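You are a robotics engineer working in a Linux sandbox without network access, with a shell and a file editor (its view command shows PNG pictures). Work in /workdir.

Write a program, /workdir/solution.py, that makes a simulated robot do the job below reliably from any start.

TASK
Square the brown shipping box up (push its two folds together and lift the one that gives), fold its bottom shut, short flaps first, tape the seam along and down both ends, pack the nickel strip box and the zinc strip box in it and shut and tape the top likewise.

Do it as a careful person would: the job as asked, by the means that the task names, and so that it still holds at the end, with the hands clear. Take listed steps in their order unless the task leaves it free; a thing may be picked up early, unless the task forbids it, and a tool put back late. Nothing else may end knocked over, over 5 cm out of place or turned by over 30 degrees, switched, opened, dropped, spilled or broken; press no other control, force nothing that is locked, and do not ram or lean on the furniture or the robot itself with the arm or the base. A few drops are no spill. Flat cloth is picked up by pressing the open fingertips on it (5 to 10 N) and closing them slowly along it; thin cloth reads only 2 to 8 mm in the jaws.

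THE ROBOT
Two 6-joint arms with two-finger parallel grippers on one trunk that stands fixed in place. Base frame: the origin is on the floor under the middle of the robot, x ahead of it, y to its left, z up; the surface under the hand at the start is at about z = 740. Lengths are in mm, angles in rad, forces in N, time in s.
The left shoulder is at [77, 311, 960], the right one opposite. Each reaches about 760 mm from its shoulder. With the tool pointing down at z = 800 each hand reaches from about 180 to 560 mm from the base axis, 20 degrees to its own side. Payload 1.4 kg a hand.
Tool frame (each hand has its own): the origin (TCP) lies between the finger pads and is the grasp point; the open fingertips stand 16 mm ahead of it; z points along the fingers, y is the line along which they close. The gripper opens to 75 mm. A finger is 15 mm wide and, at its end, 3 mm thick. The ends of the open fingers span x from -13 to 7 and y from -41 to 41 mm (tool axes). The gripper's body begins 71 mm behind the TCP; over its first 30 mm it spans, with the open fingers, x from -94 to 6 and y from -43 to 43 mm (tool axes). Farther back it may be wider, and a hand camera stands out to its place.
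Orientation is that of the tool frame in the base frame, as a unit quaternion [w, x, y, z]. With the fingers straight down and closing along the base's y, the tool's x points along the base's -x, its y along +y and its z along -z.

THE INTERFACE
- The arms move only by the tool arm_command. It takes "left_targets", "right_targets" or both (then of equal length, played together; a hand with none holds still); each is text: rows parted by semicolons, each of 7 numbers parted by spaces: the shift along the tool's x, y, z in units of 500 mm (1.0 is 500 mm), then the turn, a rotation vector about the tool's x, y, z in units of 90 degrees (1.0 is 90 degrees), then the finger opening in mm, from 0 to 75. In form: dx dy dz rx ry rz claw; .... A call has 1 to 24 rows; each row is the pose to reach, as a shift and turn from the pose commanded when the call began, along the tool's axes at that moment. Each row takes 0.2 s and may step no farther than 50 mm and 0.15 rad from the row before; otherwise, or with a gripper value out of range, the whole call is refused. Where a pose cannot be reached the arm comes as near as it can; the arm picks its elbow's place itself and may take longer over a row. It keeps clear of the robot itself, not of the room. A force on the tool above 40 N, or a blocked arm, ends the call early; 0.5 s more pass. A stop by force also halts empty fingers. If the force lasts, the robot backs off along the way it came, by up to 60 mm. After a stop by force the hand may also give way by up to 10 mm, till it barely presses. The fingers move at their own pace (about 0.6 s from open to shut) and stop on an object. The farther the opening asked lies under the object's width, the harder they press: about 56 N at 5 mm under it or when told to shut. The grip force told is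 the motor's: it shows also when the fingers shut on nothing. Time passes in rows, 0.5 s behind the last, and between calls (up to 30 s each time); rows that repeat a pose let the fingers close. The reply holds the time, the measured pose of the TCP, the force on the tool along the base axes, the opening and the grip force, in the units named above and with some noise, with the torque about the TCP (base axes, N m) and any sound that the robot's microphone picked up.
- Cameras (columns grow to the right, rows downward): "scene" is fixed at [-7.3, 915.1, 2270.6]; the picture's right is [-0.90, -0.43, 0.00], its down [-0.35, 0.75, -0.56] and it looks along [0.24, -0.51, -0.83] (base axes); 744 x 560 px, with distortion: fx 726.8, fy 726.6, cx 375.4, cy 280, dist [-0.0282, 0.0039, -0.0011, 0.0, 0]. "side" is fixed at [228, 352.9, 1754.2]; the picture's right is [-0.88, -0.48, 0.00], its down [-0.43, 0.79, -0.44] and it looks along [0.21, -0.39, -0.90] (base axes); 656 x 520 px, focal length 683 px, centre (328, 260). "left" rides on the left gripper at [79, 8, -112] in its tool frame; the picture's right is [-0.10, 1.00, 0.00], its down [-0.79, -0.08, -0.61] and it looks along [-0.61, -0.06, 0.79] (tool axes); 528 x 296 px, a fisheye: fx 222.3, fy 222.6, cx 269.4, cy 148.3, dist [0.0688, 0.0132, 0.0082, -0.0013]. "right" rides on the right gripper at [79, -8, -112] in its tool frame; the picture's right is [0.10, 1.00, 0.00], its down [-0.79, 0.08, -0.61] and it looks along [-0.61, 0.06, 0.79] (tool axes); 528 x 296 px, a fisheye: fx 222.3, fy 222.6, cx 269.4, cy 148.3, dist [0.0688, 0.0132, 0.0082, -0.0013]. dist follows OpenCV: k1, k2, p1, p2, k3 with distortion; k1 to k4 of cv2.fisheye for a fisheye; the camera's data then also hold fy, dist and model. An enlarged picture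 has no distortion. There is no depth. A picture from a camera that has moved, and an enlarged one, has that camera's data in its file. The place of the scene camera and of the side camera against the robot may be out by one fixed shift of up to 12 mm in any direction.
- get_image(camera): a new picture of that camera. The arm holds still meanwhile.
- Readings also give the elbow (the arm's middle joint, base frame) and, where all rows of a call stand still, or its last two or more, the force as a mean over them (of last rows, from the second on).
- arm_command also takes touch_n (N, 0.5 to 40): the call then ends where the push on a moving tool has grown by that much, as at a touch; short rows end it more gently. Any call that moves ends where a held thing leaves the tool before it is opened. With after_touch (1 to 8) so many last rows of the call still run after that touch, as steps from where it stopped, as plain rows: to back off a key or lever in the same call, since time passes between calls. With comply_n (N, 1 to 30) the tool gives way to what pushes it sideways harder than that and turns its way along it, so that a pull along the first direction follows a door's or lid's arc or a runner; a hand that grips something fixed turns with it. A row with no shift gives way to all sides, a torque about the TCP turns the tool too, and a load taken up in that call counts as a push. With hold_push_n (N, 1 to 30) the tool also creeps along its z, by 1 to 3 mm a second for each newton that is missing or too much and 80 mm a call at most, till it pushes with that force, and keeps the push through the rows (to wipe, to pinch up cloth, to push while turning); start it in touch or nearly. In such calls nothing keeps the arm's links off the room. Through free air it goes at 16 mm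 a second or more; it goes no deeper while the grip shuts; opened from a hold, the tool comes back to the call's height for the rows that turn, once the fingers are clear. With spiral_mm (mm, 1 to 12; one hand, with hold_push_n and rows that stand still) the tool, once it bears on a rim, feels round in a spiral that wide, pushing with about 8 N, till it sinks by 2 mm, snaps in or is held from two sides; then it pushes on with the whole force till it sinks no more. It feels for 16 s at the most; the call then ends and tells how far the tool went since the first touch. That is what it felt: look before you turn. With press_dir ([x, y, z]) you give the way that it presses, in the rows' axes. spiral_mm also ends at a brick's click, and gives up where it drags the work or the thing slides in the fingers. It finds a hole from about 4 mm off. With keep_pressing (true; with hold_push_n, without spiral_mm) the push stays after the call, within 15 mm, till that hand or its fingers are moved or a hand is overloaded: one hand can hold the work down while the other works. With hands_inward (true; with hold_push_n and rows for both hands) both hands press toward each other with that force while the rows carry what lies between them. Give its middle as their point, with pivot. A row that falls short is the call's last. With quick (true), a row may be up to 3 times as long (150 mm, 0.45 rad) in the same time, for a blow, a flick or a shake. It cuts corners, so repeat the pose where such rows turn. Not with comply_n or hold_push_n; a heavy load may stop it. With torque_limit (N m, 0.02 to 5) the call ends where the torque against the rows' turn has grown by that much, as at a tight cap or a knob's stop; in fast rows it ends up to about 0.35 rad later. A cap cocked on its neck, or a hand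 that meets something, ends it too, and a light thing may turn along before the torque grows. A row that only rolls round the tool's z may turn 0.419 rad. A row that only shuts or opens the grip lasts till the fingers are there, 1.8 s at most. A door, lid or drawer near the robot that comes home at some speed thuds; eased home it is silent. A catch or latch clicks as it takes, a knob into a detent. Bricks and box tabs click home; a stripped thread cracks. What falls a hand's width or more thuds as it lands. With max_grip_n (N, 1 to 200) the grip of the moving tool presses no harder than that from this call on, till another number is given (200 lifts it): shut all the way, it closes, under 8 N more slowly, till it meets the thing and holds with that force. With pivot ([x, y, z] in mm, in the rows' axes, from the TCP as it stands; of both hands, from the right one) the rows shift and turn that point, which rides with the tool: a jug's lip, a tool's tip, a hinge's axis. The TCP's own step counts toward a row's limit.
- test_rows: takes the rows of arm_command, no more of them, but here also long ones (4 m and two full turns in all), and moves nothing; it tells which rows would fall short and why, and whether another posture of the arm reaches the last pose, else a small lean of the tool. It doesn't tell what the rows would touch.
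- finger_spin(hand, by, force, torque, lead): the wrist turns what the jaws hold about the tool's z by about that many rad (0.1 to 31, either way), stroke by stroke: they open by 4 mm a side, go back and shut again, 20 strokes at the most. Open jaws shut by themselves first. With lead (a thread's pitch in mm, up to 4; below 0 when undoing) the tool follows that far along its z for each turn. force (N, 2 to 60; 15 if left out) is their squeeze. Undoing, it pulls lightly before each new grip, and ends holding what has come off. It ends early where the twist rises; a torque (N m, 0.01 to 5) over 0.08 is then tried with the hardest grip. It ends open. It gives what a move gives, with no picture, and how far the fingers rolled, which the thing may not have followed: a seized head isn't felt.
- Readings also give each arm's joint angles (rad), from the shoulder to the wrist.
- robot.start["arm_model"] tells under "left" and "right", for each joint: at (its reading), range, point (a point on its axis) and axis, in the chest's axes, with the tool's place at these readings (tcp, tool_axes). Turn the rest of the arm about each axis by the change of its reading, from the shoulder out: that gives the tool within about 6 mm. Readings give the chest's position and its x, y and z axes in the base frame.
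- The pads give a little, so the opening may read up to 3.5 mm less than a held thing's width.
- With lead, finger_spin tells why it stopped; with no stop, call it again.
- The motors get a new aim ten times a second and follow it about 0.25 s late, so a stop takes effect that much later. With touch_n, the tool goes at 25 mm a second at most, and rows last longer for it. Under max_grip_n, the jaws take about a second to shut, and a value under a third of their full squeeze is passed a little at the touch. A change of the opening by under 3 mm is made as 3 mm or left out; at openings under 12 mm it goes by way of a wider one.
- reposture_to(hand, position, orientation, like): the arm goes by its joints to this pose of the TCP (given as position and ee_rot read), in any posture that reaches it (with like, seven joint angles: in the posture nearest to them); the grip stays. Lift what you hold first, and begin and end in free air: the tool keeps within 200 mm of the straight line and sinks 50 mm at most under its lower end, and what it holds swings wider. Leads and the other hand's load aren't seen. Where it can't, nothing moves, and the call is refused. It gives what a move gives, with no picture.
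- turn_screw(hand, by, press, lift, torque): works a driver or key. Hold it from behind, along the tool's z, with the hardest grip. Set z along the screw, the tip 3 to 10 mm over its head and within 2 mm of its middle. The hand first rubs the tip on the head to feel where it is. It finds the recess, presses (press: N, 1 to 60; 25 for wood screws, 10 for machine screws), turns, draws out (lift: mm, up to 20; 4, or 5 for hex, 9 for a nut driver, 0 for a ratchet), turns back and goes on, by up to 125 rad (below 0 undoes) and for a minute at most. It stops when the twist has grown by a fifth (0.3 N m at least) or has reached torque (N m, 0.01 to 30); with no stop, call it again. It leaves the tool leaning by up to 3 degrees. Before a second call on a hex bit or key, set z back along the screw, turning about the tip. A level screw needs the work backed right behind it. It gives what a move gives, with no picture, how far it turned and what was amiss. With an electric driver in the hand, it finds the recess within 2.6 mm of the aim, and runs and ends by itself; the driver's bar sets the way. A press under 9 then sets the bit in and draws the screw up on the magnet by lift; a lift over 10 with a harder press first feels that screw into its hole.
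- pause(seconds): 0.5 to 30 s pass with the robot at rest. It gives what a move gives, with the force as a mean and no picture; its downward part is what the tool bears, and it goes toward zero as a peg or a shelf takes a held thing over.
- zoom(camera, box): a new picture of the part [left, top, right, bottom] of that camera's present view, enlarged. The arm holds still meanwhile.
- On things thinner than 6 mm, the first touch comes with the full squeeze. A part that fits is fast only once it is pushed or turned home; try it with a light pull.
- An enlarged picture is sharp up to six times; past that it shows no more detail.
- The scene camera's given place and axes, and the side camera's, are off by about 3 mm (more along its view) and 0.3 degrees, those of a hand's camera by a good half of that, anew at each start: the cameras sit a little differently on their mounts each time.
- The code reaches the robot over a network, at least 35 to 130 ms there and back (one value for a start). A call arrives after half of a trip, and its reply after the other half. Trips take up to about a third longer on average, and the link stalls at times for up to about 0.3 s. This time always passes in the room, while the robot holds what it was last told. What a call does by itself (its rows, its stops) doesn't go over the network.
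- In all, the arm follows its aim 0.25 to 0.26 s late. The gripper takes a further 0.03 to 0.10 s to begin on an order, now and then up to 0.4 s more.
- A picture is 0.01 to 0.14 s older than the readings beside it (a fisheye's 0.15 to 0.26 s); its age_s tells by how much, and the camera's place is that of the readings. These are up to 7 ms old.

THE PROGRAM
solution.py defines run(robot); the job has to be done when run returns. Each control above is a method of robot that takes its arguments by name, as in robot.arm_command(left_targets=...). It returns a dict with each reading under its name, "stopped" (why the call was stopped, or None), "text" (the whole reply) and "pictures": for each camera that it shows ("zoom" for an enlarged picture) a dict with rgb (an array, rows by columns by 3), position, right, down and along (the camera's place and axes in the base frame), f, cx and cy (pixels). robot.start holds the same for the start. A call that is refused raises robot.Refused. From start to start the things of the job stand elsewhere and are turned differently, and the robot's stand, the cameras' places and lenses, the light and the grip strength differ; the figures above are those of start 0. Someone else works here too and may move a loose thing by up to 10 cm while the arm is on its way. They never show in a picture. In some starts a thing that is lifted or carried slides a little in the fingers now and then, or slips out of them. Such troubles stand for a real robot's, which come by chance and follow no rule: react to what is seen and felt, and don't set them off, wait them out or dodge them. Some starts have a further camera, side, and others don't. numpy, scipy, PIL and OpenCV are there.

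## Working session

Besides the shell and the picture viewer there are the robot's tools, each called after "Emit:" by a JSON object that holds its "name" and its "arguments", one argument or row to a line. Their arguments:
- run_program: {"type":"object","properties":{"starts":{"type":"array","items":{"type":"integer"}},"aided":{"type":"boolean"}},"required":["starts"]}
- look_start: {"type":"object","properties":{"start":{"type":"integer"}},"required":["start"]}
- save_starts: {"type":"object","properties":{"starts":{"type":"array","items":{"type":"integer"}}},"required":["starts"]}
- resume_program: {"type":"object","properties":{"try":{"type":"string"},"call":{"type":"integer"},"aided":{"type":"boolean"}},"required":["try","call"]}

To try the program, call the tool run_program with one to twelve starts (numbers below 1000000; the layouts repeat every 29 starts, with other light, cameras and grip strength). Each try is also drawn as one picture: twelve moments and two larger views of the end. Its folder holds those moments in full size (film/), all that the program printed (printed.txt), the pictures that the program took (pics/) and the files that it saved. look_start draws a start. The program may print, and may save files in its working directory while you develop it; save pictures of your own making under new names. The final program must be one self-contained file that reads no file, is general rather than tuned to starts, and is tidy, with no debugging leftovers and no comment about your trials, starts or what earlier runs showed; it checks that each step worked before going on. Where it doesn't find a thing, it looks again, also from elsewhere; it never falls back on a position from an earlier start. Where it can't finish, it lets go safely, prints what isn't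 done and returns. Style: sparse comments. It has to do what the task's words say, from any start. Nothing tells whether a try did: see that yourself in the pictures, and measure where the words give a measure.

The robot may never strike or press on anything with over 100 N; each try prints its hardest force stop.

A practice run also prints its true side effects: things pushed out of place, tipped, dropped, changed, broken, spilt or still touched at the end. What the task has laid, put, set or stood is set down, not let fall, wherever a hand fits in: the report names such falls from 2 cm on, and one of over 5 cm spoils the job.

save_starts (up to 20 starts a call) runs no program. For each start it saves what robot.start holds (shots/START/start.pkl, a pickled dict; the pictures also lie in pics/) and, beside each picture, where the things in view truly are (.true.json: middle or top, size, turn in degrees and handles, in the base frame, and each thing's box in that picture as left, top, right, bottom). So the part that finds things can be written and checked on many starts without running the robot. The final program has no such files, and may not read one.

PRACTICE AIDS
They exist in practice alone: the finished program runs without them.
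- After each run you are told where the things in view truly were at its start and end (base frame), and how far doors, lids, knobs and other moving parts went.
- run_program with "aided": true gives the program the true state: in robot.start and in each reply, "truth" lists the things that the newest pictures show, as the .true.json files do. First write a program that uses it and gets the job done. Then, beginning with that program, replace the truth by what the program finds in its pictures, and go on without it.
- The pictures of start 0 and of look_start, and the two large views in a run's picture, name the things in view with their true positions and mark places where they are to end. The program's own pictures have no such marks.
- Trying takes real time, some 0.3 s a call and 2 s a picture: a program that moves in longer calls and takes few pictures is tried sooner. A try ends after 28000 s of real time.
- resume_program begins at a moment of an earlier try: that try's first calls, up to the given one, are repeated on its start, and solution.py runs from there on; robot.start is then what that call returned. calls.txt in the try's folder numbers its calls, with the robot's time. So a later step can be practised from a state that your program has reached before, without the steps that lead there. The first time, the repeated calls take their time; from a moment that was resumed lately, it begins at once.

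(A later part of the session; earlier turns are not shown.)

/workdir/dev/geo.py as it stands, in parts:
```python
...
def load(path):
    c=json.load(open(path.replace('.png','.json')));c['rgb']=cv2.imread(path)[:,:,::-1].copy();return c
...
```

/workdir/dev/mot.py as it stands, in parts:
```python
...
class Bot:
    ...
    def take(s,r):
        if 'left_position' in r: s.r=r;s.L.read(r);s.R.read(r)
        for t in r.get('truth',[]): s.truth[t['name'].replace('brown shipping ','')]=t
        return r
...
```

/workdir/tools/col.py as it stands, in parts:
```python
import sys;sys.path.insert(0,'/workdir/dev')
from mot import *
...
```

View /workdir/view/b.png

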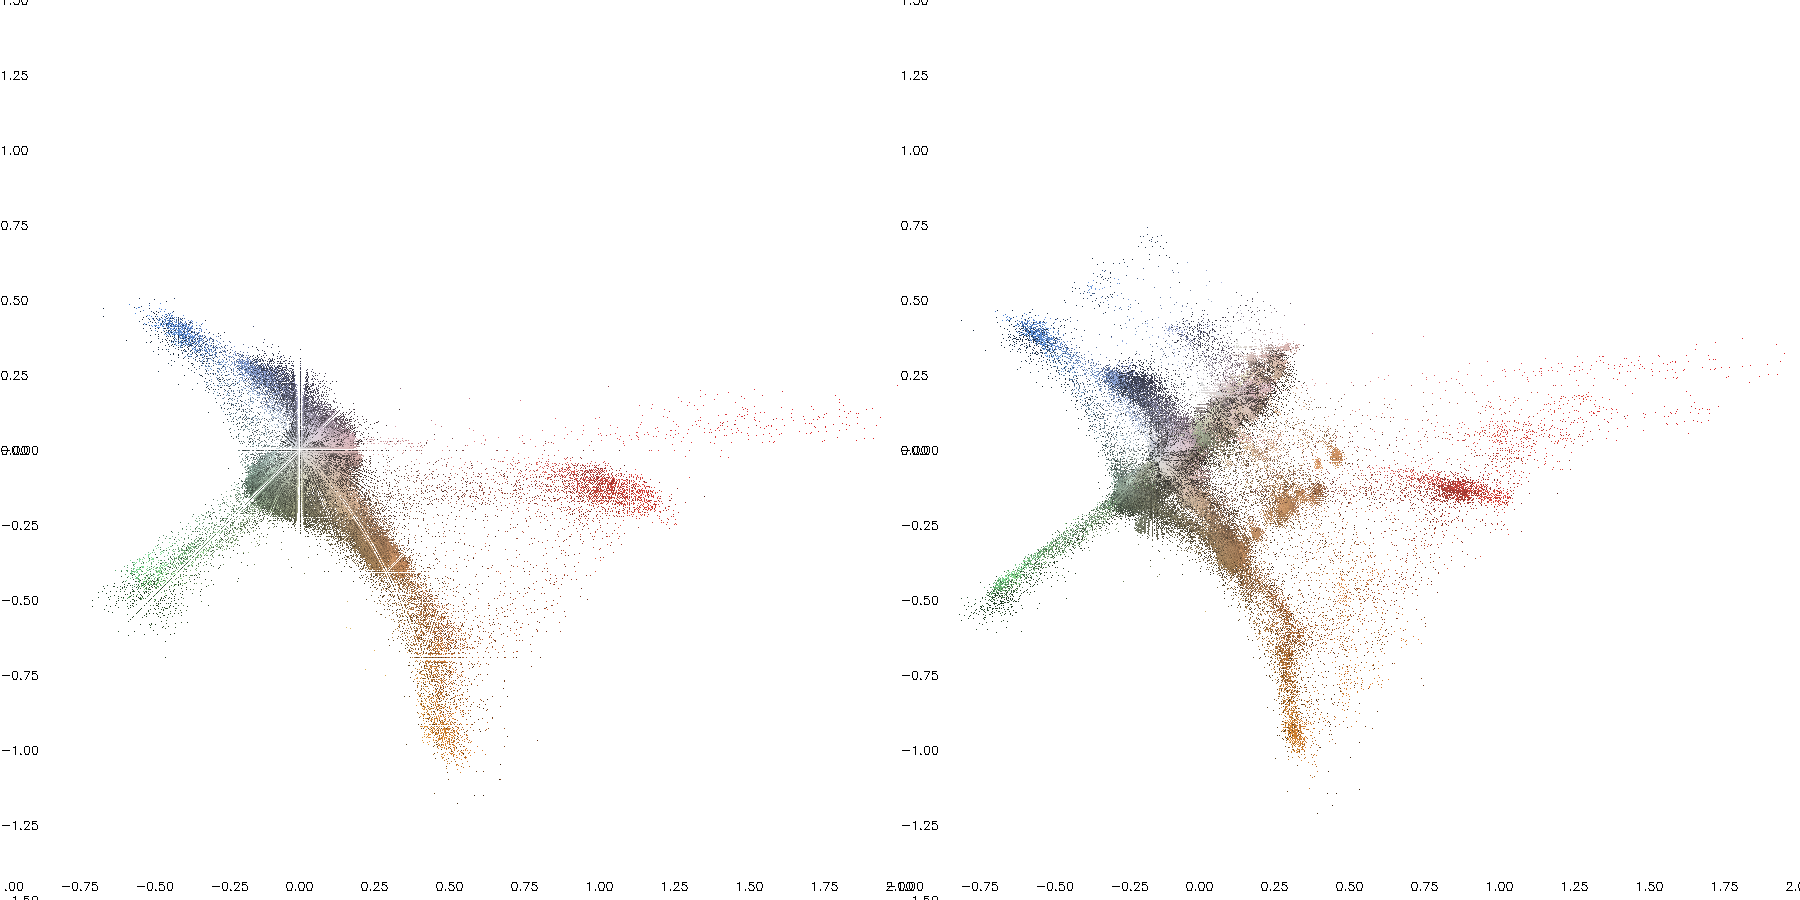

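```bash
mkdir -p /workdir/src; cd /workdir; cat > src/a_geo.py <<'E'
"""Squares a flat shipping box, shuts and tapes its bottom, packs it, shuts and tapes its top."""
from itertools import product

import cv2
import numpy as np

X, Y, Z = np.eye(3)
DOWN = np.diag([-1.0, 1.0, -1.0])
TABLE = 740.0
rad, deg, norm = np.radians, np.degrees, np.linalg.norm


class Trouble(Exception):
    """A step did not have its effect."""


# ---------------------------------------------------------------- geometry

def vec(*values):
    return np.array(values, float)


def unit(v):
    return v / norm(v)


def cross(a, b):
    return np.array([a[1] * b[2] - a[2] * b[1], a[2] * b[0] - a[0] * b[2], a[0] * b[1] - a[1] * b[0]])


def sin(degrees):
    return np.sin(rad(degrees))


def cos(degrees):
    return np.cos(rad(degrees))


def wrap(degrees, period=360):
    return (degrees + period / 2) % period - period / 2


def heading(v):
    return deg(np.arctan2(v[1], v[0]))


def rot(w):
    return cv2.Rodrigues(np.asarray(w, float))[0]


def rotvec(R):
    return cv2.Rodrigues(np.ascontiguousarray(R))[0].ravel()


def Rx(degrees):
    return rot(X * rad(degrees))


def Ry(degrees):
    return rot(Y * rad(degrees))


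def Rz(degrees):
    return rot(Z * rad(degrees))


def from_quaternion(q):
    return rot(unit(vec(*q[1:]) + 1e-12) * 2 * np.arctan2(norm(q[1:]), q[0]))


def to_quaternion(R):
    w = rotvec(R) + 1e-12
    return np.r_[np.cos(norm(w) / 2), np.sin(norm(w) / 2) * unit(w)]


def aim(z, x_hint):
    z = unit(z)
    x = unit(x_hint - z * (x_hint @ z))
    return np.c_[x, cross(z, x), z]


def turn_about(axis, a, b):
    return np.arctan2(axis @ cross(a, b), a @ b - (a @ axis) * (b @ axis))


def block(centre, half, R=np.eye(3)):
    """A cuboid as four rows: its centre and its three half edges."""
    return np.vstack([centre, (R * half).T])


def placed(blocks, R, p):
    blocks = np.asarray(blocks) @ R.T
    blocks[:, 0] += p
    return blocks


def corners(blocks):
    signs = np.array([(1, *s) for s in product((-1, 0, 1), repeat=3)], float)
    return (signs @ np.asarray(blocks)).reshape(-1, 3)


def distance(points, blocks):
    """Signed distance from each point to the nearest block."""
    half = norm(blocks[:, 1:], axis=2)
    local = (points[None] - blocks[:, :1]) @ (blocks[:, 1:] / half[..., None]).transpose(0, 2, 1)
    over = np.abs(local) - half[:, None]
    return (norm(np.maximum(over, 0), axis=2) + np.minimum(over.max(2), 0)).min(0)


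def hits(origin, rays, blocks):
    inverse = np.linalg.inv(blocks[:, 1:])
    start = (origin - blocks[:, :1]) @ inverse
    step = rays @ inverse + 1e-12
    a, b = (-1 - start) / step, (1 - start) / step
    return (np.maximum(np.minimum(a, b).max(2), 0) < np.maximum(a, b).min(2)).any(0)


E
cat > src/b_arm.py <<'E'
# ---------------------------------------------------------------- arms

JOINTS = [0, 1, 3, 4, 5, 6]
STIFFNESS = vec(80, 80, 80, 10, 10, 10)
FRICTION = rad(vec(0.35, 1.2, 1.2, 1.0, 0.9, 0.9))
TIP = vec(0, 0, 15)


class Chain:
    def __init__(self, model, chest):
        self.home = vec(*model["at"])[JOINTS]
        self.low, self.high = np.array(model["range"])[JOINTS].T
        self.axes = np.array([unit(vec(*model["axis"][i])) for i in JOINTS])
        self.points = np.array(model["point"])[JOINTS] + chest
        self.p = vec(*model["tcp"]) + chest
        self.R = aim(vec(*model["tool_axes"][2]), vec(*model["tool_axes"][0]))
        self.wrist = self.points[5] + self.axes[5] * ((self.points[4] - self.points[5]) @ self.axes[5])

    def links(self, q):
        R, t, axes, points = np.eye(3), np.zeros(3), [], []
        for axis, point, angle in zip(self.axes, self.points, q - self.home):
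            axes.append(R @ axis)
            points.append(R @ point + t)
            R = R @ rot(axis * angle)
            t = points[-1] - R @ point
        return R @ self.p + t, R @ self.R, np.array(axes), np.array(points)

    def pose(self, q):
        return self.links(q)[:2]

    def solve(self, p, R):
        """Joint angles for a pose, and how many degrees they keep from the nearest limit."""
        A, P, R = self.axes, self.points, R @ self.R.T
        wrist = p + R @ (self.wrist - self.p) - P[0]
        base = turn_about(A[0], self.wrist - P[0], wrist)
        back = rot(-base * A[0])
        wrist, R = back @ wrist + P[0], back @ R
        side = np.arccos(np.clip(R @ A[5] @ A[1], -1, 1)) - np.arccos(A[5] @ A[1])
        side *= np.sign(A[4] @ cross(A[1], A[5]))
        pitch = turn_about(A[1], rot(side * A[4]) @ A[5], R @ A[5])
        roll = turn_about(A[5], self.R[:, 0], rot(-side * A[4]) @ rot(-pitch * A[1]) @ R @ self.R[:, 0])
        span = wrist - rot(pitch * A[1]) @ (self.wrist - P[3]) - P[1]
        upper, fore = P[2] - P[1], P[3] - P[2]
        bend = (span @ span - upper @ upper - fore @ fore) / (2 * norm(upper) * norm(fore))
        elbow = np.arccos(np.clip(bend, -1, 0.985)) - turn_about(A[1], upper, fore)
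        shoulder = turn_about(A[1], upper + rot(elbow * A[1]) @ fore, span)
        q = self.home + [base, shoulder, elbow, pitch - shoulder - elbow, side, roll]
        q = rad(wrap(deg(q - (self.low + self.high) / 2))) + (self.low + self.high) / 2
        slack = min(deg(np.minimum(q - self.low, self.high - q).min()), (0.96 - bend) * 60)
        return np.clip(q, self.low, self.high), slack


class Goal:
    """Where the tool point `at` is to be, and the force that it is to exert there."""

    def __init__(self, p, R, gap=None, force=(0, 0, 0), at=TIP):
        self.p, self.R, self.gap, self.force, self.at = vec(*p), R, gap, vec(*force), vec(*at)

    @property
    def tcp(self):
        return self.p - self.R @ self.at

    def but(self, shift=0, **changes):
        goal = Goal(**{**vars(self), **changes})
        goal.p = goal.p + shift
        return goal


def hand_outline(gap):
    points = []
    for k in (-1, 1):
        finger = ((6, 15, 3), (-8, 15, 3), (6, -10, 11), (-32, -10, 11), (6, -32, 19), (-55, -32, 19), (-95, -52, 20))
        points += [(x, k * (gap / 2 + width), z) for x, z, width in finger]
        points += [(x, k * max(43, gap / 2 + 25), z) for x in (-95, -45, 6) for z in (-60, -90)]
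        points += [(x, k * 22, z) for x in (35, 65, 100) for z in (-100, -138)]
    points += [(-44 + 40 * cos(a), 40 * sin(a), z) for a in range(0, 360, 60) for z in (-120, -160, -205)]
    return np.array(points, float)


class Arm:
    """One arm. `error` holds its joint offsets and base shift; poses and goals are corrected by it."""

    def __init__(self, name, reply):
        self.name, self.side = name, 1 if name == "left" else -1
        self.chain = Chain(reply["arm_model"][name], vec(*reply["chest position"]))
        self.error = np.zeros(9)
        self.unload()
        self.read(reply)
        self.resync()

    def unload(self):
        self.mass, self.mass_at, self.held = 0.0, np.zeros(3), np.zeros((0, 3))

    def read(self, reply):
        self.joints = vec(*reply[self.name + "_joint angles"])[JOINTS]
        self.gap = reply[self.name + "_finger_gap"]
        self.gripping = reply[self.name + "_grasp_force"] > 5

    def resync(self):
        self.sent, self.lead = self.chain.pose(self.joints), np.zeros(6)
        gap = self.goal.gap if hasattr(self, "goal") else 0 if self.gripping else min(self.gap, 75)
        self.q = self.joints + self.error[:6]
        self.goal = Goal(self.point(), self.pose()[1], gap)

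    def pose(self, q=None):
        p, R = self.chain.pose(self.joints + self.error[:6] if q is None else q)
        return p + self.error[6:], R

    def point(self, at=TIP):
        p, R = self.pose()
        return p + R @ at

    def lag(self):
        return self.point(self.goal.at) - self.goal.p

    def solve(self, goal):
        return self.chain.solve(goal.tcp - self.error[6:], goal.R)

    def body(self, q, gap):
        p, R, _, joints = self.chain.links(q)
        hand = np.vstack([hand_outline(gap), self.held]) @ R.T + p
        fore = [joints[3] + (joints[2] - joints[3]) * t + 35 * d for t in (0, 0.3, 0.6, 1) for d in (X, Y, -Y, -Z)]
        return np.vstack([hand, fore]) + self.error[6:]

    def command(self, goal):
        """The pose to send so that the soft joints come to rest at the goal."""
        q = self.solve(goal)[0]
        self.lead = np.clip(self.lead + (q - self.q) / 0.004, -1, 1)
        self.q, self.goal = q, goal
        p, R, axes, points = self.chain.links(q)
        torque = np.cross(axes, p + R @ goal.at - points) @ goal.force
        torque += np.cross(axes, p + R @ self.mass_at - points) @ Z * 9.81 * self.mass
        q = q - self.error[:6] + self.lead * FRICTION + torque / 1000 / STIFFNESS
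        return self.chain.pose(np.clip(q, self.chain.low + 0.005, self.chain.high - 0.005))

    def push(self):
        """The force at the tool point, from how far it is held off its goal."""
        p, R, axes, points = self.chain.links(self.q)
        J = np.cross(axes, p + R @ self.goal.at - points)
        return self.goal.force - np.linalg.solve(J.T @ (J / STIFFNESS[:, None]) / 1000, self.lag())


def between(p0, R0, p1, R1, t):
    return p0 + (p1 - p0) * t, rot(rotvec(R1 @ R0.T) * t) @ R0


def pieces(*ratios):
    return max(1, int(np.ceil(max(ratios) - 1e-6)))


class Arms:
    def __init__(self, robot):
        self.robot = robot
        self.left, self.right = Arm("left", robot.start), Arm("right", robot.start)
        self.both = (self.left, self.right)
        self.sounds = ""
        self.obstacles = {"shelf": [block((20, 0, 868), (140, 480, 28)), block((0, 0, 1200), (45, 45, 310))],
                          "table": [block((400, 0, TABLE - 100), (900, 1200, 100))]}

    def call(self, control, **arguments):
        reply = getattr(self.robot, control)(**arguments)
        if "left_position" in reply:
            for arm in self.both:
                arm.read(reply)
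        self.sounds += str(reply.get("heard") or "")
        return reply

    def wait(self, seconds):
        for _ in range(pieces(seconds / 30)):
            self.call("pause", seconds=seconds / pieces(seconds / 30))

    def move(self, paths, step=30, turn=0.1, hold=1):
        """Leads each arm's tool through its goals, in step with the other."""
        paths = {arm: [path] if isinstance(path, Goal) else path for arm, path in paths.items()}
        rows = {arm: [] for arm in paths}
        for i in range(max(map(len, paths.values()))):
            legs = {}
            for arm, path in paths.items():
                b, a = path[min(i, len(path) - 1)], arm.goal
                legs[arm] = a.but(p=a.tcp + a.R @ b.at), b.but(gap=a.gap if b.gap is None else b.gap)
            n = max(pieces(norm(b.p - a.p) / step, norm(rotvec(b.R @ a.R.T)) / turn, norm(b.force - a.force) / 2.5)
                    for a, b in legs.values())
            for t in np.arange(1, n + 1) / n:
                poses = {}
                for arm, (a, b) in legs.items():
                    goal = Goal(*between(a.p, a.R, b.p, b.R, t), b.gap, a.force + (b.force - a.force) * t, b.at)
                    poses[arm] = (*(rows[arm][-1][:2] if rows[arm] else arm.sent), *arm.command(goal))
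                m = max(pieces(norm(p1 - p0) / 48, norm(rotvec(R1 @ R0.T)) / 0.145) for p0, R0, p1, R1 in poses.values())
                for arm in paths:
                    rows[arm] += [(*between(*poses[arm], (j + 1) / m), arm.goal.gap) for j in range(m)]
        self.send({arm: r + r[-1:] * hold for arm, r in rows.items()})

    def send(self, rows):
        count = max(map(len, rows.values()))
        size = pieces(count / pieces(count / 24))
        for i in range(0, count, size):
            targets = {}
            for arm, part in rows.items():
                p0, R0 = arm.sent
                lines = [np.r_[R0.T @ (p - p0) / 500, rotvec(R0.T @ R) / (np.pi / 2), gap] for p, R, gap in part[i:i + size]]
                targets[arm.name + "_targets"] = "; ".join(" ".join("%.5f" % v for v in line) for line in lines)
                arm.sent = part[i:i + size][-1][:2]
            stopped = self.call("arm_command", **targets)["stopped"]
            if stopped:
                for arm in rows:
                    arm.resync()
                raise Trouble("a move was stopped: %s" % stopped)

    def grip(self, arm, gap):
        self.move({arm: arm.goal.but(gap=gap)}, hold=4)

    def anchor(self, arm):
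        """Makes the commanded pose exactly known; for use in free air."""
        p, R = arm.chain.pose(arm.joints)
        try:
            self.call("reposture_to", hand=arm.name, position=p.tolist(), orientation=to_quaternion(R).tolist(),
                      like=np.insert(arm.joints, 2, 0).tolist())
        except self.robot.Refused:
            pass
        arm.resync()
        arm.sent = p, R

    def clearance(self, arm, postures, gap=None, ignore=()):
        gap = max(arm.gap, arm.goal.gap) if gap is None else gap
        points = np.vstack([arm.body(q, gap) for q in postures])
        room = distance(points, np.vstack([b for name, b in self.obstacles.items() if name not in ignore]))
        if "arm" not in ignore:
            other = self.right if arm is self.left else self.left
            room = np.minimum(room, norm(points[:, None] - other.body(other.q, other.gap), axis=2).min(1) - 30)
        return room.reshape(len(postures), -1).min(1)

    def home(self, arm):
        return Goal((290, 330 * arm.side, 1000), Ry(-15) @ DOWN)

    def travel(self, arm, goal, hold=1):
        """Goes to a goal by the joints, over or round what is in the way."""
        def detours(g):
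            away = unit(arm.chain.points[0] * (1, 1, 0) - g.p * (1, 1, 0))
            shifts = (70 * Z, -70 * g.R[:, 2], 150 * Z + 30 * away, 60 * Z + 90 * away, 230 * Z + 70 * away)
            return [[]] + [[q] for q, slack in (arm.solve(g.but(s)) for s in shifts) if slack > -12]

        def steps(route):
            return [a + (b - a) * t for a, b in zip(route, route[1:])
                    for n in [pieces(np.abs(b - a).max() / 0.09)] for t in np.arange(1, n + 1) / n]

        end, home = arm.solve(goal)[0], arm.solve(self.home(arm))[0]
        gap = max(arm.gap, arm.goal.gap if goal.gap is None else goal.gap)
        routes = [[arm.q, *a, *m, *b, end] for m in ([], [home]) for a in detours(arm.goal) for b in detours(goal)]
        routes.sort(key=lambda route: np.abs(np.diff(route, axis=0)).max(1).sum() + 0.05 * len(route))
        near = np.minimum(self.clearance(arm, [arm.q, end], gap), 25) - 2
        best, best_room = None, -np.inf
        for path in map(steps, routes):
            rise = 3 * np.arange(len(path))
            room = (self.clearance(arm, path, gap) - np.minimum(22, np.minimum(near[0] + rise, near[1] + rise[::-1]))).min()
            if room > best_room:
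                best, best_room = path, room
            if room >= 0:
                break
        way = [Goal(*arm.pose(q), goal.gap, at=(0, 0, 0)) for q in best[:-1]]
        self.move({arm: way + [goal]}, step=48, turn=0.145, hold=hold)

    def park(self, *arms):
        for arm in arms or self.both:
            self.travel(arm, self.home(arm))


E
cat > /tmp/t.py <<'E'
import pickle,time
exec(open('src/a_geo.py').read()+open('src/b_arm.py').read())
st=pickle.load(open('shots/9/start.pkl','rb'));rng=np.random.default_rng(0)
for n in('left','right'):
    c=Chain(st['arm_model'][n],vec(*st['chest position']));e=[];t=time.time()
    for i in range(500):
        q=rad(vec(rng.uniform(-80,80),rng.uniform(-20,80),rng.uniform(40,150),rng.uniform(-85,85),rng.uniform(5,175),rng.uniform(-115,115)))
        p,R=c.pose(q);q1,s=c.solve(p,R);e.append(np.r_[deg(np.abs(q1-q).max()),norm(c.pose(q1)[0]-p),s])
    print(np.percentile(e,[0,50,90,99,100],0).round(2),time.time()-t)
    for j3 in(2,10,14,20,30,40): print(j3,c.solve(*c.pose(rad(vec(0,40,j3,0,90,0))))[1].round(1),end='; ')
    print(np.abs(from_quaternion(st[n+'_ee_rot'])-c.pose(vec(*st[n+'_joint angles'])[JOINTS])[1]).max(),to_quaternion(from_quaternion(st[n+'_ee_rot'])),st[n+'_ee_rot'])
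E
python3 /tmp/t.py
```

```text
[[0.0000e+00 0.0000e+00 2.4100e+00]
 [1.0000e-02 3.0000e-02 1.7380e+01]
 [2.0000e-02 5.0000e-02 3.8480e+01]
 [6.0000e-02 7.0000e-02 5.5590e+01]
 [1.7994e+02 7.0000e-02 6.0860e+01]] 0.1828136444091797
2 -1.1; 10 -2.3; 14 -2.4; 20 -2.0; 30 -0.0; 40 3.8; 0.0012374280603504179 [ 0.00899873 -0.00899873  0.99985853  0.01099844] [0.009, -0.009, 1.0, 0.011]
[[0.000e+00 0.000e+00 3.080e+00]
 [0.000e+00 1.000e-02 1.585e+01]
 [1.000e-02 3.000e-02 3.992e+01]
 [3.000e-02 3.000e-02 5.549e+01]
 [1.680e+00 3.000e-02 6.237e+01]] 0.16576099395751953
2 -1.1; 10 -2.3; 14 -2.4; 20 -2.0; 30 -0.0; 40 3.8; 0.0013067021007931237 [ 0.01299825 -0.00799892 -0.99986553 -0.00599919] [-0.013, 0.008, 1.0, 0.006]
```

```bash
cd /workdir; python3 - <<'E'
s=open('src/b_arm.py').read()
a=s.index('def hand_outline');b=s.index('class Arm:')
s=s[:a]+'''def hand_parts(gap):
    """Convex pieces of a hand in its tool frame: two fingers, palm, camera and wrist."""
    finger = ((6, 15, 3), (-8, 15, 3), (6, -10, 11), (-32, -10, 11), (6, -32, 19), (-55, -32, 19), (-95, -52, 20),
              (6, -55, 24), (6, -20, 0), (-45, -20, 0), (6, -55, 0))
    wide = max(43, gap / 2 + 25)
    parts = [[(x, k * (gap / 2 + width), z) for x, z, width in finger] for k in (-1, 1)]
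    parts += [list(product((-95, -45, 6), (-wide, 0, wide), (-56, -90))), list(product((35, 65, 100), (-22, 22), (-100, -138)))]
    parts += [[(-44 + 40 * cos(a), 40 * sin(a), z) for a in range(0, 360, 60) for z in (-110, -160, -205)]]
    return [np.array(part, float) for part in parts]


'''+s[b:]
a=s.index('    def body(self');b=s.index('    def command(')
s=s[:a]+'''    def parts(self, q, gap):
        p, R, _, joints = self.chain.links(q)
        fore = [joints[3] + (joints[2] - joints[3]) * t + 35 * d for t in (0, 0.3, 0.6, 1) for d in (X, Y, Z, -Y, -Z)]
        return [part + self.error[6:] for part in [h @ R.T + p for h in hand_parts(gap) + [self.held]] + [np.array(fore)]]

    def body(self, q, gap):
        return np.vstack(self.parts(q, gap))

'''+s[b:]
open('src/b_arm.py','w').write(s)
E
cat > src/c_see.py <<'E'
# ---------------------------------------------------------------- seeing

# Each colour as a depth in u = log(R/G), v = log(B/G): positive inside.
COLOURS = {
    "card": lambda u, v: np.minimum(u - v - 0.35, 0.45 - u - v),
    "red": lambda u, v: np.minimum(u - 0.55, u + v - 0.4),
    "nickel": lambda u, v: np.minimum(v - u - 0.42, -0.17 - u),
    "zinc": lambda u, v: np.minimum(-0.55 - u - v, -0.25 - u),
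    "table": lambda u, v: np.minimum(np.minimum(-0.1 - u - v, 0.5 + u + v), 0.3 - np.abs(u - v)),
}
CARD_CHROMA = vec(0.27, -0.33)
# Spreads of the six joint offsets, the base shift, and the camera's shift and turn on its mount.
HAND_ERROR = np.r_[rad([0.5, 0.7, 0.7, 2.5, 2.5, 2.5]), [0.8] * 3, [1.7] * 3, rad([0.17] * 3)]
HAND_PLAY = np.r_[rad([0.08, 0.12, 0.12, 0.3, 0.35, 0.3]), [0.5] * 3, [0.1] * 3, rad([0.03] * 3)]
FIXED_ERROR = np.r_[[0] * 9, [8] * 3, rad([0.3] * 3)]
FIXED_PLAY = FIXED_ERROR / 4


class Eye:
    def __init__(self, name, arm=None):
        self.name, self.arm, self.mount_error, self.cast = name, arm, np.zeros(6), np.zeros(2)
        self.play = HAND_PLAY if arm else FIXED_PLAY
        self.spread = np.diag(HAND_ERROR if arm else FIXED_ERROR)
        if arm:  # the readings are true near the middle of an arm's reach
            p, _, axes, points = arm.chain.links(arm.chain.solve(vec(300, 300 * arm.side, 800), DOWN)[0])
            self.spread[6:9, :6] = -np.cross(axes, p - points).T * HAND_ERROR[:6]

    @property
    def error(self):
        return np.r_[self.arm.error if self.arm else np.zeros(9), self.mount_error]

    @error.setter
    def error(self, values):
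        self.mount_error = values[9:]
        if self.arm:
            self.arm.error = values[:9]


class View:
    def __init__(self, eye, picture, arms):
        self.eye, self.lens = eye, {k: v for k, v in picture.items() if k != "rgb"}
        self.p, self.R = vec(*picture["position"]), aim(vec(*picture["along"]), vec(*picture["right"]))
        if eye.arm:
            self.joints = eye.arm.joints
            p, R = eye.arm.chain.pose(self.joints)
            self.mount = R.T @ (self.p - p), R.T @ self.R
        else:
            self.mount = self.p, self.R
        self.settle(eye.error)
        rgb = cv2.GaussianBlur(picture["rgb"].astype(np.float32), (0, 0), 0.8) + 4
        self.chroma, self.light = np.log(rgb[..., ::2] / rgb[..., 1:2]), rgb.max(2)
        hidden = np.zeros(rgb.shape[:2], np.uint8)
        for arm in arms:
            for i, part in enumerate(arm.parts(arm.joints + arm.error[:6], arm.gap)):
                part = part[(part - self.p) @ self.R[:, 2] > 0.1 * norm(part - self.p, axis=1)]
                if len(part) > 2 and (arm is not eye.arm or i < 3):
                    cv2.fillConvexPoly(hidden, cv2.convexHull(np.int32(self.project(part))), 1)
        self.clear = (cv2.dilate(hidden, np.ones((7, 7))) == 0) & (cv2.erode(self.light, np.ones((3, 3))) > 14)

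    def settle(self, error):
        """Sets the camera's pose for these errors; returns how it shifts and turns with each."""
        p, R, J = np.zeros(3), np.eye(3), np.zeros((6, 15))
        if self.eye.arm:
            p, R, axes, points = self.eye.arm.chain.links(self.joints + error[:6])
            J[:3, :6], J[3:, :6] = np.cross(axes, p + R @ self.mount[0] - points).T, axes.T
        J[:3, 6:9], J[:3, 9:12], J[3:, 12:] = np.eye(3), R, R
        self.p, self.R = p + error[6:9] + R @ (self.mount[0] + error[9:12]), R @ rot(error[12:]) @ self.mount[1]
        return J

    def project(self, points):
        lens, local = self.lens, (points - self.p) @ self.R
        if lens.get("model") == "fisheye":
            r = norm(local[:, :2], axis=1) + 1e-9
            a = np.minimum(np.arctan2(r, local[:, 2]), 1.5)
            flat = local[:, :2] * (a * np.polyval([*lens["dist"][::-1], 1], a * a) / r)[:, None]
        else:
            k1, k2, p1, p2, k3 = lens.get("dist") or [0] * 5
            x, y = np.clip(local[:, :2] / np.maximum(local[:, 2:], 1), -1.5, 1.5).T
            r = x * x + y * y
            gain = np.polyval([k3, k2, k1, 1], r) + 2 * p1 * y + 2 * p2 * x
            flat = np.c_[x * gain + p2 * r, y * gain + p1 * r]
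        return flat * (lens["f"], lens.get("fy", lens["f"])) + (lens["cx"], lens["cy"])

    def depth(self, colour):
        """How far inside a colour each pixel is; NaN where the robot is in the way."""
        u, v = np.moveaxis(self.chroma - self.eye.cast, 2, 0)
        return np.where(self.clear, COLOURS[colour](u, v), np.nan).astype(np.float32)

    def vote(self, colour, points):
        """+1 where the points show the colour, -1 where they show another, 0 where they are hidden."""
        return np.sign(np.nan_to_num(sample(self.depth(colour), self.project(points)[None])[0]))

    def outline(self, blocks, spacing):
        """Points on the silhouette of the blocks: block index, place in it, pixel and outward normal."""
        index, place, along = [], [], []
        for i, j in product(range(len(blocks)), range(3)):
            n = int(2 * norm(blocks[i, j + 1]) / spacing + 0.5)
            for a, b, t in product((-1, 1), (-1, 1), (np.arange(n) + 0.5) / max(n, 1) * 2 - 1):
                index.append(i)
                place.append((1, *np.roll((t, a, b), j)))
                along.append(unit(blocks[i, j + 1]))
        index, place = np.array(index), np.array(place)
        points = np.einsum("nk,nkd->nd", place, blocks[index])
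        rays = points - self.p
        out = np.cross(rays, along)
        out *= (0.3 * norm(rays, axis=1) / self.lens["f"] / (norm(out, axis=1) + 1e-9))[:, None]
        plus, minus = hits(self.p, rays + out, blocks), hits(self.p, rays - out, blocks)
        keep = plus != minus
        points, out = points[keep], (out * np.where(plus, -1, 1)[:, None])[keep]
        pixels = self.project(points)
        tangent = self.project(points + np.array(along)[keep]) - pixels
        normal = tangent[:, ::-1] * (1, -1) / (norm(tangent, axis=1)[:, None] + 1e-9)
        normal *= np.sign(((self.project(points + out) - pixels) * normal).sum(1))[:, None]
        return index[keep], place[keep], pixels, normal


def sample(image, pixels):
    if not pixels.size:
        return np.zeros(pixels.shape[:2])
    pixels = pixels.astype(np.float32)
    return cv2.remap(image, pixels[..., 0], pixels[..., 1], cv2.INTER_LINEAR, borderValue=np.nan)


def edge_offsets(depth, pixels, normals, reach):
    """Along each normal, how far off the colour ends; NaN where it doesn't, and whether it was in view."""
    t = np.arange(-reach - 2, reach + 3)
    d = sample(depth, pixels[:, None] + normals[:, None] * t[:, None])
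    ends = (d[:, :-3] > 0) & (d[:, 1:-2] > 0) & (d[:, 2:-1] <= 0) & (d[:, 3:] <= 0)
    offsets = np.where(ends, t[1:-2] + d[:, 1:-2] / np.maximum(d[:, 1:-2] - d[:, 2:-1], 1e-6), np.inf)
    offsets = offsets[np.arange(len(d)), np.abs(offsets).argmin(1)]
    return np.where(np.isinf(offsets), np.nan, offsets), np.isfinite(d[:, reach:reach + 5]).all(1)


class Fit:
    """Fits a shape's silhouette to the edges of its colour in some views, with the play of each camera.

    `x` are the shape's parameters, `spread` how well they are known, `score` the share of the outline that fits.
    With `calibrate`, the errors of the arms and cameras are found along with them."""

    def __init__(self, shape, x, spread, views, colour, calibrate=False, reaches=(24, 16, 10, 6, 4, 3, 3), spacing=9):
        x, spread, n = vec(*x), vec(*spread), len(x)
        eyes = list(dict.fromkeys(view.eye for view in views)) if calibrate else []
        size = n + 15 * (len(views) + len(eyes))
        maps = np.zeros((len(views), 15, size))
        for i, view in enumerate(views):
            maps[i, :, n + 15 * i:n + 15 * i + 15] = np.diag(view.eye.play)
            if calibrate:
                j = n + 15 * (len(views) + eyes.index(view.eye))
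                maps[i, :, j:j + 15] = view.eye.spread
        depths, z = [view.depth(colour) for view in views], np.zeros(size)
        for reach in reaches:
            now = x + z[:n] * spread
            blocks = shape(now)
            changes = np.array([shape(now + 0.01 * d) - blocks for d in np.diag(spread)]) * 100
            H, g, self.counts = np.eye(size), -z, []
            for view, depth, A in zip(views, depths, maps):
                twist = view.settle(A @ z + (0 if calibrate else view.eye.error)) @ A
                index, place, pixels, normals = view.outline(blocks, spacing)
                offsets, shown = edge_offsets(depth, pixels, normals, reach)
                found = np.isfinite(offsets)
                self.counts.append(((np.abs(offsets[shown]) < 2).sum(), shown.sum()))
                index, place, pixels, normals, offsets = (a[found] for a in (index, place, pixels, normals, offsets))
                points = np.einsum("nk,nkd->nd", place, blocks[index])
                slope = np.stack([((view.project(points + d) - pixels) * normals).sum(1) for d in np.eye(3)], 1)
                J = -np.c_[slope, np.cross(points - view.p, slope)] @ twist
                J[:, :n] = np.einsum("nk,pnkd,nd->np", place, changes[:, index], slope)
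                weight = 1 / (1 + (offsets * 4 / reach) ** 2) / (0.8 + reach / 8) ** 2
                H, g = H + (J.T * weight) @ J, g + (J.T * weight) @ offsets
            z = z + np.linalg.solve(H, g)
        self.x, self.spread = x + z[:n] * spread, np.sqrt(np.diag(np.linalg.inv(H))[:n]) * spread
        self.blocks = shape(self.x)
        self.matched, shown = np.sum(self.counts, axis=0)
        self.score = self.matched / max(shown, 15)
        self.play = norm(z[n:n + 15 * len(views)].reshape(-1, 15), axis=1)
        self.errors = {eye: eye.spread @ e for eye, e in zip(eyes, z[size - 15 * len(eyes):].reshape(-1, 15))}
        for view in views:
            view.settle(view.eye.error)


CELL = 5
GRID = np.stack(np.meshgrid(np.arange(0, 900, CELL), np.arange(-800, 600, CELL), indexing="ij"), 2)


def plan_view(views, colour, height):
    """The views' votes for a colour on a level grid."""
    points = np.dstack([GRID, np.full(GRID.shape[:2], height)]).reshape(-1, 3)
    total = np.zeros(GRID.shape[:2], np.float32)
    for view in views:
        total += np.sign(np.nan_to_num(sample(view.depth(colour), view.project(points).reshape(GRID.shape))))
    return total


def search(blocks, views, colour, yaws, near=(400, -100), within=480):
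    """The place and turn on the table at which most of a shape shows its colour."""
    points = corners(blocks * vec(1, 0.9, 0.9, 0.9)[:, None])
    points = np.unique(np.round(points / (CELL, CELL, 12)), axis=0) * (CELL, CELL, 12)
    votes = {z: np.pad(plan_view(views, colour, TABLE + z), 50) for z in np.unique(points[:, 2])}
    far, best = 1e4 * (norm(GRID - vec(*near), axis=2) > within), (-np.inf, None)
    for yaw in yaws:
        total = -far
        for (i, j), z in zip(np.round((points @ Rz(yaw).T)[:, :2] / CELL).astype(int) + 50, points[:, 2]):
            total = total + votes[z][i:i + GRID.shape[0], j:j + GRID.shape[1]]
        if total.max() > best[0]:
            best = total.max(), vec(*GRID.reshape(-1, 2)[total.argmax()], yaw)
    return best[1]


E
cat > src/d_things.py <<'E'
# ---------------------------------------------------------------- the things

LONG, SHORT, CARD, FLAP = 200.0, 140.0, 3.5, 70.0
HINGE = (46.0, 42.0)  # of the long and short flaps, from the middle of the walls
FLAP_WIDTH = (196.0, 133.0)


def carton(shear=90, upper=(0, 0, 0, 0), lower=(0, 0, 0, 0)):
    """Walls and flaps about the middle of the box, x along the long walls; sides in the order -y, +x, +y, -x."""
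    edges = [LONG * X, SHORT * vec(cos(shear), sin(shear), 0)]
    blocks = []
    for i in range(4):
        sign, kind = 1 if i < 2 else -1, i % 2
        along = unit(edges[kind]) * sign
        out = cross(along, Z)
        middle = edges[1 - kind] * (sign if kind else -sign) / 2 + out * CARD / 2
        blocks.append([middle, edges[kind] / 2, out * CARD / 2, Z * HINGE[kind]])
        for end, angle in ((1, upper[i]), (-1, lower[i])):
            tip = Z * end * cos(angle) - out * sin(angle)
            blocks.append([middle + Z * end * HINGE[kind] + tip * FLAP / 2, along * FLAP_WIDTH[kind] / 2,
                           cross(along, tip) * CARD / 2, tip * FLAP / 2])
    return np.array(blocks)


def lying(shear=2.3):
    """The box on a long wall, its bottom towards -x; the origin is under the middle of that wall."""
    blocks = carton(shear)
    blocks[:, 0] += vec(cos(shear), sin(shear), 0) * SHORT / 2 + Y * CARD
    return blocks @ np.c_[-Y, Z, -X].T


def on_table(blocks, x):
    return placed(blocks, Rz(x[2]), vec(x[0], x[1], TABLE))


E
cat > tools/mk.sh <<'E'
#!/bin/bash
cd /workdir; cat src/*.py > dev/prog.py
E
chmod +x tools/mk.sh; tools/mk.sh; cat > dev/dbg.py <<'E'
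import sys,os,pickle,glob,json,time
sys.path.insert(0,'/workdir/dev')
from prog import *
np.set_printoptions(precision=2,suppress=True,linewidth=170)
def ii(v): return '('+','.join('%.0f'%a for a in np.ravel(v))+')'
def ff(v): return '('+','.join('%.1f'%a for a in np.ravel(v))+')'
def rgbof(v):
    g=1/np.maximum(np.exp(v.chroma).max(2),1)*v.light
    return np.clip(np.dstack([np.exp(v.chroma[...,1])*g,g,np.exp(v.chroma[...,0])*g])*1.25,0,255).astype(np.uint8)
def draw(v,blocks=None,colour='card',s=1,text=''):
    im=rgbof(v);im[~v.clear]=im[~v.clear]//2+np.uint8([50,0,0]);im=cv2.resize(im,None,fx=s,fy=s,interpolation=cv2.INTER_CUBIC)
    if blocks is not None:
        _,_,px,n=v.outline(blocks,9);o,sh=edge_offsets(v.depth(colour),px,n,3)
        for p,e,k in zip(px,o,sh): cv2.circle(im,tuple(np.int32(((p+.5)*s-.5)*8)),8,(0,255,0) if abs(e)<2 else (0,0,255) if k else (255,255,0),-1,cv2.LINE_AA,3)
    cv2.putText(im,text,(4,14),0,.5,(0,255,255));return im
def sheet(ims,cols=3,path='/workdir/view/b.png',w=528,h=296):
    ims=[cv2.resize(i,(int(i.shape[1]*h/i.shape[0]),h),interpolation=cv2.INTER_AREA) for i in ims];ims=[np.pad(i[:,:w],((0,0),(0,max(0,w-i.shape[1])),(0,0))) for i in ims]
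    ims+=[ims[0]*0]*(-len(ims)%cols);cv2.imwrite(path,np.vstack([np.hstack(ims[i:i+cols]) for i in range(0,len(ims),cols)]))
def things(s):
    T={}
    for f in glob.glob('/workdir/shots/%d/pics/*.true.json'%s): T.update({t['name'].replace('brown shipping ',''):t for t in json.load(open(f))['things']})
    return T
E
cat > /tmp/t.py <<'E'
import sys;sys.path.insert(0,'/workdir/dev')
from dbg import *
ims=[]
for s in range(29):
    st=pickle.load(open('shots/%d/start.pkl'%s,'rb'));arms=[Arm(n,st) for n in('left','right')]
    eyes=[Eye('left',arms[0]),Eye('right',arms[1]),Eye('scene')];t0=time.time()
    views=[View(e,st['pictures'][e.name],arms) for e in eyes]
    x=search(lying(),views,'card',range(-90,90,6));t1=time.time()
    f=Fit(lambda x:on_table(lying(),x),x,(20,20,8),views,'card',True);t=things(s)['box']
    tr=vec(*t['centre'][:2],t['yaw']+90)
    for e,v in f.errors.items(): e.error=v
    for v in views: v.settle(v.eye.error)
    print(s,ii(x-tr),ff(f.x-tr),ff(f.spread),'%.2f'%f.score,ii(f.counts),ff(f.play),'%.1f %.1f'%(t1-t0,time.time()-t1))
    if s in(1,6,26): ims+=[draw(v,f.blocks) for v in views]
sheet(ims)
E
python3 /tmp/t.py
```

```text
Traceback (most recent call last):
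  File "/tmp/t.py", line 7, in <module>
    views=[View(e,st['pictures'][e.name],arms) for e in eyes]
           ~~~~^^^^^^^^^^^^^^^^^^^^^^^^^^^^^^^
  File "/workdir/dev/prog.py", line 442, in __init__
    cv2.fillConvexPoly(hidden, cv2.convexHull(np.int32(self.project(part))), 1)
                                                       ~~~~~~~~~~~~^^^^^^
  File "/workdir/dev/prog.py", line 462, in project
    k1, k2, p1, p2, k3 = lens.get("dist") or [0] * 5
                         ^^^^^^^^^^^^^^^^^^^^^^^^^^^
ValueError: The truth value of an array with more than one element is ambiguous. Use a.any() or a.all()
```

View /workdir/view/b.png

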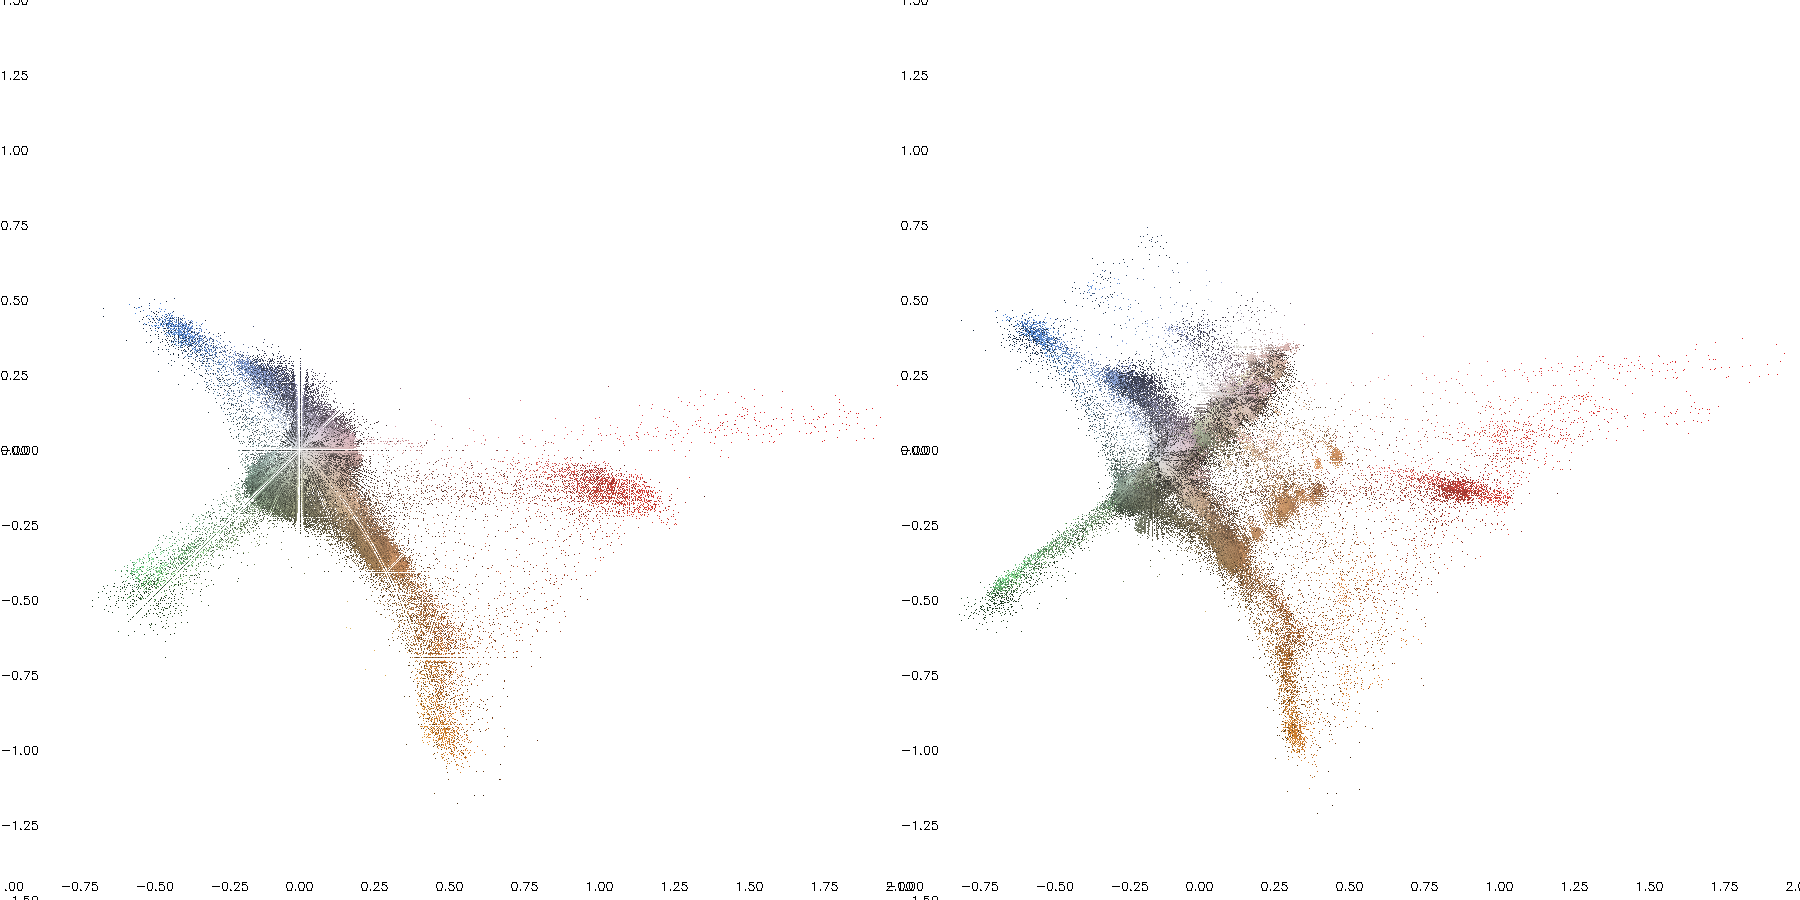

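```bash
cd /workdir; sed -i 's/lens.get("dist") or \[0\] \* 5/lens.get("dist", np.zeros(5))/' src/c_see.py; tools/mk.sh; python3 /tmp/t.py
```

```text
Traceback (most recent call last):
  File "/tmp/t.py", line 8, in <module>
    x=search(lying(),views,'card',range(-90,90,6));t1=time.time()
  File "/workdir/dev/prog.py", line 587, in search
    total = total + votes[z][i:i + GRID.shape[0], j:j + GRID.shape[1]]
            ~~~~~~^~~~~~~~~~~~~~~~~~~~~~~~~~~~~~~~~~~~~~~~~~~~~~~~~~~~
ValueError: operands could not be broadcast together with shapes (180,280) (0,280) 
```

```bash
cd /workdir; sed -i 's/TABLE + z), 50) for/TABLE + z), 60) for/; s/astype(int) + 50,/astype(int) + 60,/' src/c_see.py; tools/mk.sh; python3 /tmp/t.py
```

```text
0 (6,-2,2) (-4.8,3.9,0.3) (3.3,3.1,0.3) 1.00 (141,142,70,70,106,106) (0.4,0.6,0.5) 0.4 0.4
1 (-3,-7,1) (3.5,-3.6,0.1) (2.9,2.1,0.3) 0.96 (107,107,137,137,115,131) (0.2,0.5,0.4) 0.2 0.7
2 (3,-1,2) (1.0,-4.6,0.1) (2.6,2.0,0.3) 0.96 (127,132,138,138,114,126) (0.5,0.7,0.4) 0.2 0.5
3 (136,-8,-177) (128.8,-11.5,-181.1) (3.3,2.9,0.3) 0.94 (85,102,90,90,151,156) (0.5,0.8,0.5) 0.2 0.4
4 (-4,4,3) (-7.0,2.4,0.4) (3.6,2.3,0.3) 0.84 (74,75,98,100,82,129) (0.4,1.4,0.4) 0.3 0.6
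5 (-7,2,2) (2.3,4.3,-0.1) (3.4,2.5,0.3) 0.99 (169,172,132,133,147,147) (0.4,0.3,0.4) 0.2 0.5
6 (6,-1,3) (0.3,-8.9,-0.4) (3.0,2.6,0.3) 0.93 (112,130,128,129,131,139) (0.3,0.3,0.5) 0.2 0.5
7 (-5,-2,1) (0.5,1.0,0.6) (3.1,3.0,0.3) 0.98 (106,111,119,120,191,193) (0.3,0.3,0.3) 0.2 1.0
8 (10,10,0) (-2.0,3.7,0.0) (3.3,2.1,0.3) 1.00 (155,155,104,104,149,150) (0.4,0.9,0.5) 0.2 0.7
9 (13,-17,-1) (2.7,-5.4,-0.2) (3.0,2.8,0.3) 0.91 (75,77,90,108,129,139) (0.1,0.1,0.2) 0.3 0.5
10 (8,-14,-2) (10.3,-7.3,-0.1) (3.2,2.9,0.3) 0.96 (79,81,138,143,139,145) (0.2,0.4,0.4) 0.2 0.7
11 (1,-4,4) (-3.6,4.1,-0.6) (3.6,2.9,0.3) 0.95 (80,88,117,121,132,139) (0.4,0.3,0.4) 0.2 0.4
12 (0,-15,0) (1.6,1.7,0.4) (3.3,2.2,0.3) 0.98 (166,166,150,151,143,149) (0.5,0.7,0.4) 0.2 0.4
13 (5,-5,0) (8.0,-9.1,0.2) (2.9,2.3,0.2) 0.97 (117,127,113,113,160,161) (0.7,0.3,0.4) 0.2 0.6
14 (-24,-7,3) (0.7,-1.1,-0.4) (3.0,2.8,0.3) 0.97 (127,135,157,159,133,135) (0.3,0.6,0.6) 0.2 1.0
15 (2,-2,2) (3.3,-4.1,-0.3) (3.0,2.8,0.3) 0.98 (112,118,132,133,130,130) (0.6,0.9,0.4) 0.2 0.9
16 (-1,-10,3) (5.9,-4.8,-0.4) (2.9,2.6,0.3) 0.89 (91,97,91,101,127,151) (0.6,0.9,0.4) 0.2 0.5
17 (-5,2,3) (-7.7,4.2,-0.3) (3.4,2.6,0.3) 0.97 (158,162,193,199,128,131) (0.3,0.3,0.5) 0.2 0.4
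18 (7,-4,2) (2.8,-4.1,0.3) (2.8,2.2,0.3) 1.00 (125,125,157,157,134,134) (0.3,0.5,0.3) 0.2 0.5
19 (-7,4,3) (-2.4,-0.3,-0.2) (3.2,2.6,0.3) 0.96 (159,170,85,85,127,130) (0.4,0.7,0.2) 0.2 0.4
20 (-10,0,1) (-2.5,-3.0,-0.4) (3.3,3.9,0.3) 0.98 (43,50,132,132,136,136) (0.2,0.5,0.5) 0.2 0.4
21 (11,-6,-3) (-2.2,-2.4,-0.1) (3.1,2.0,0.3) 1.00 (120,120,104,104,147,147) (0.9,0.6,0.8) 0.2 0.5
22 (1,7,2) (-1.1,3.3,-0.2) (2.9,3.0,0.3) 1.00 (88,88,141,141,120,121) (0.3,0.7,0.3) 0.2 0.6
23 (3,9,-4) (0.6,-3.8,0.6) (3.2,2.6,0.3) 1.00 (84,84,92,92,174,175) (0.3,0.2,0.3) 0.2 0.4
24 (0,5,0) (2.4,1.3,-0.1) (3.3,3.4,0.3) 0.99 (88,90,118,121,161,161) (0.3,0.3,0.3) 0.2 0.4
25 (-11,-11,3) (-0.9,-5.1,-0.8) (2.6,2.3,0.3) 0.99 (149,149,118,118,125,127) (0.4,0.6,0.4) 0.2 0.6
26 (5,10,0) (-2.8,1.9,-0.3) (3.1,2.6,0.3) 1.00 (152,152,175,175,133,133) (0.4,0.5,0.4) 0.2 0.4
27 (-9,-6,1) (-4.0,-2.4,-0.1) (3.1,2.5,0.3) 1.00 (139,140,112,112,164,165) (0.5,0.8,0.6) 0.2 0.5
28 (2,3,1) (3.2,-1.6,-0.4) (2.8,2.1,0.3) 0.94 (124,130,99,100,163,179) (0.7,0.5,0.5) 0.2 0.5
```

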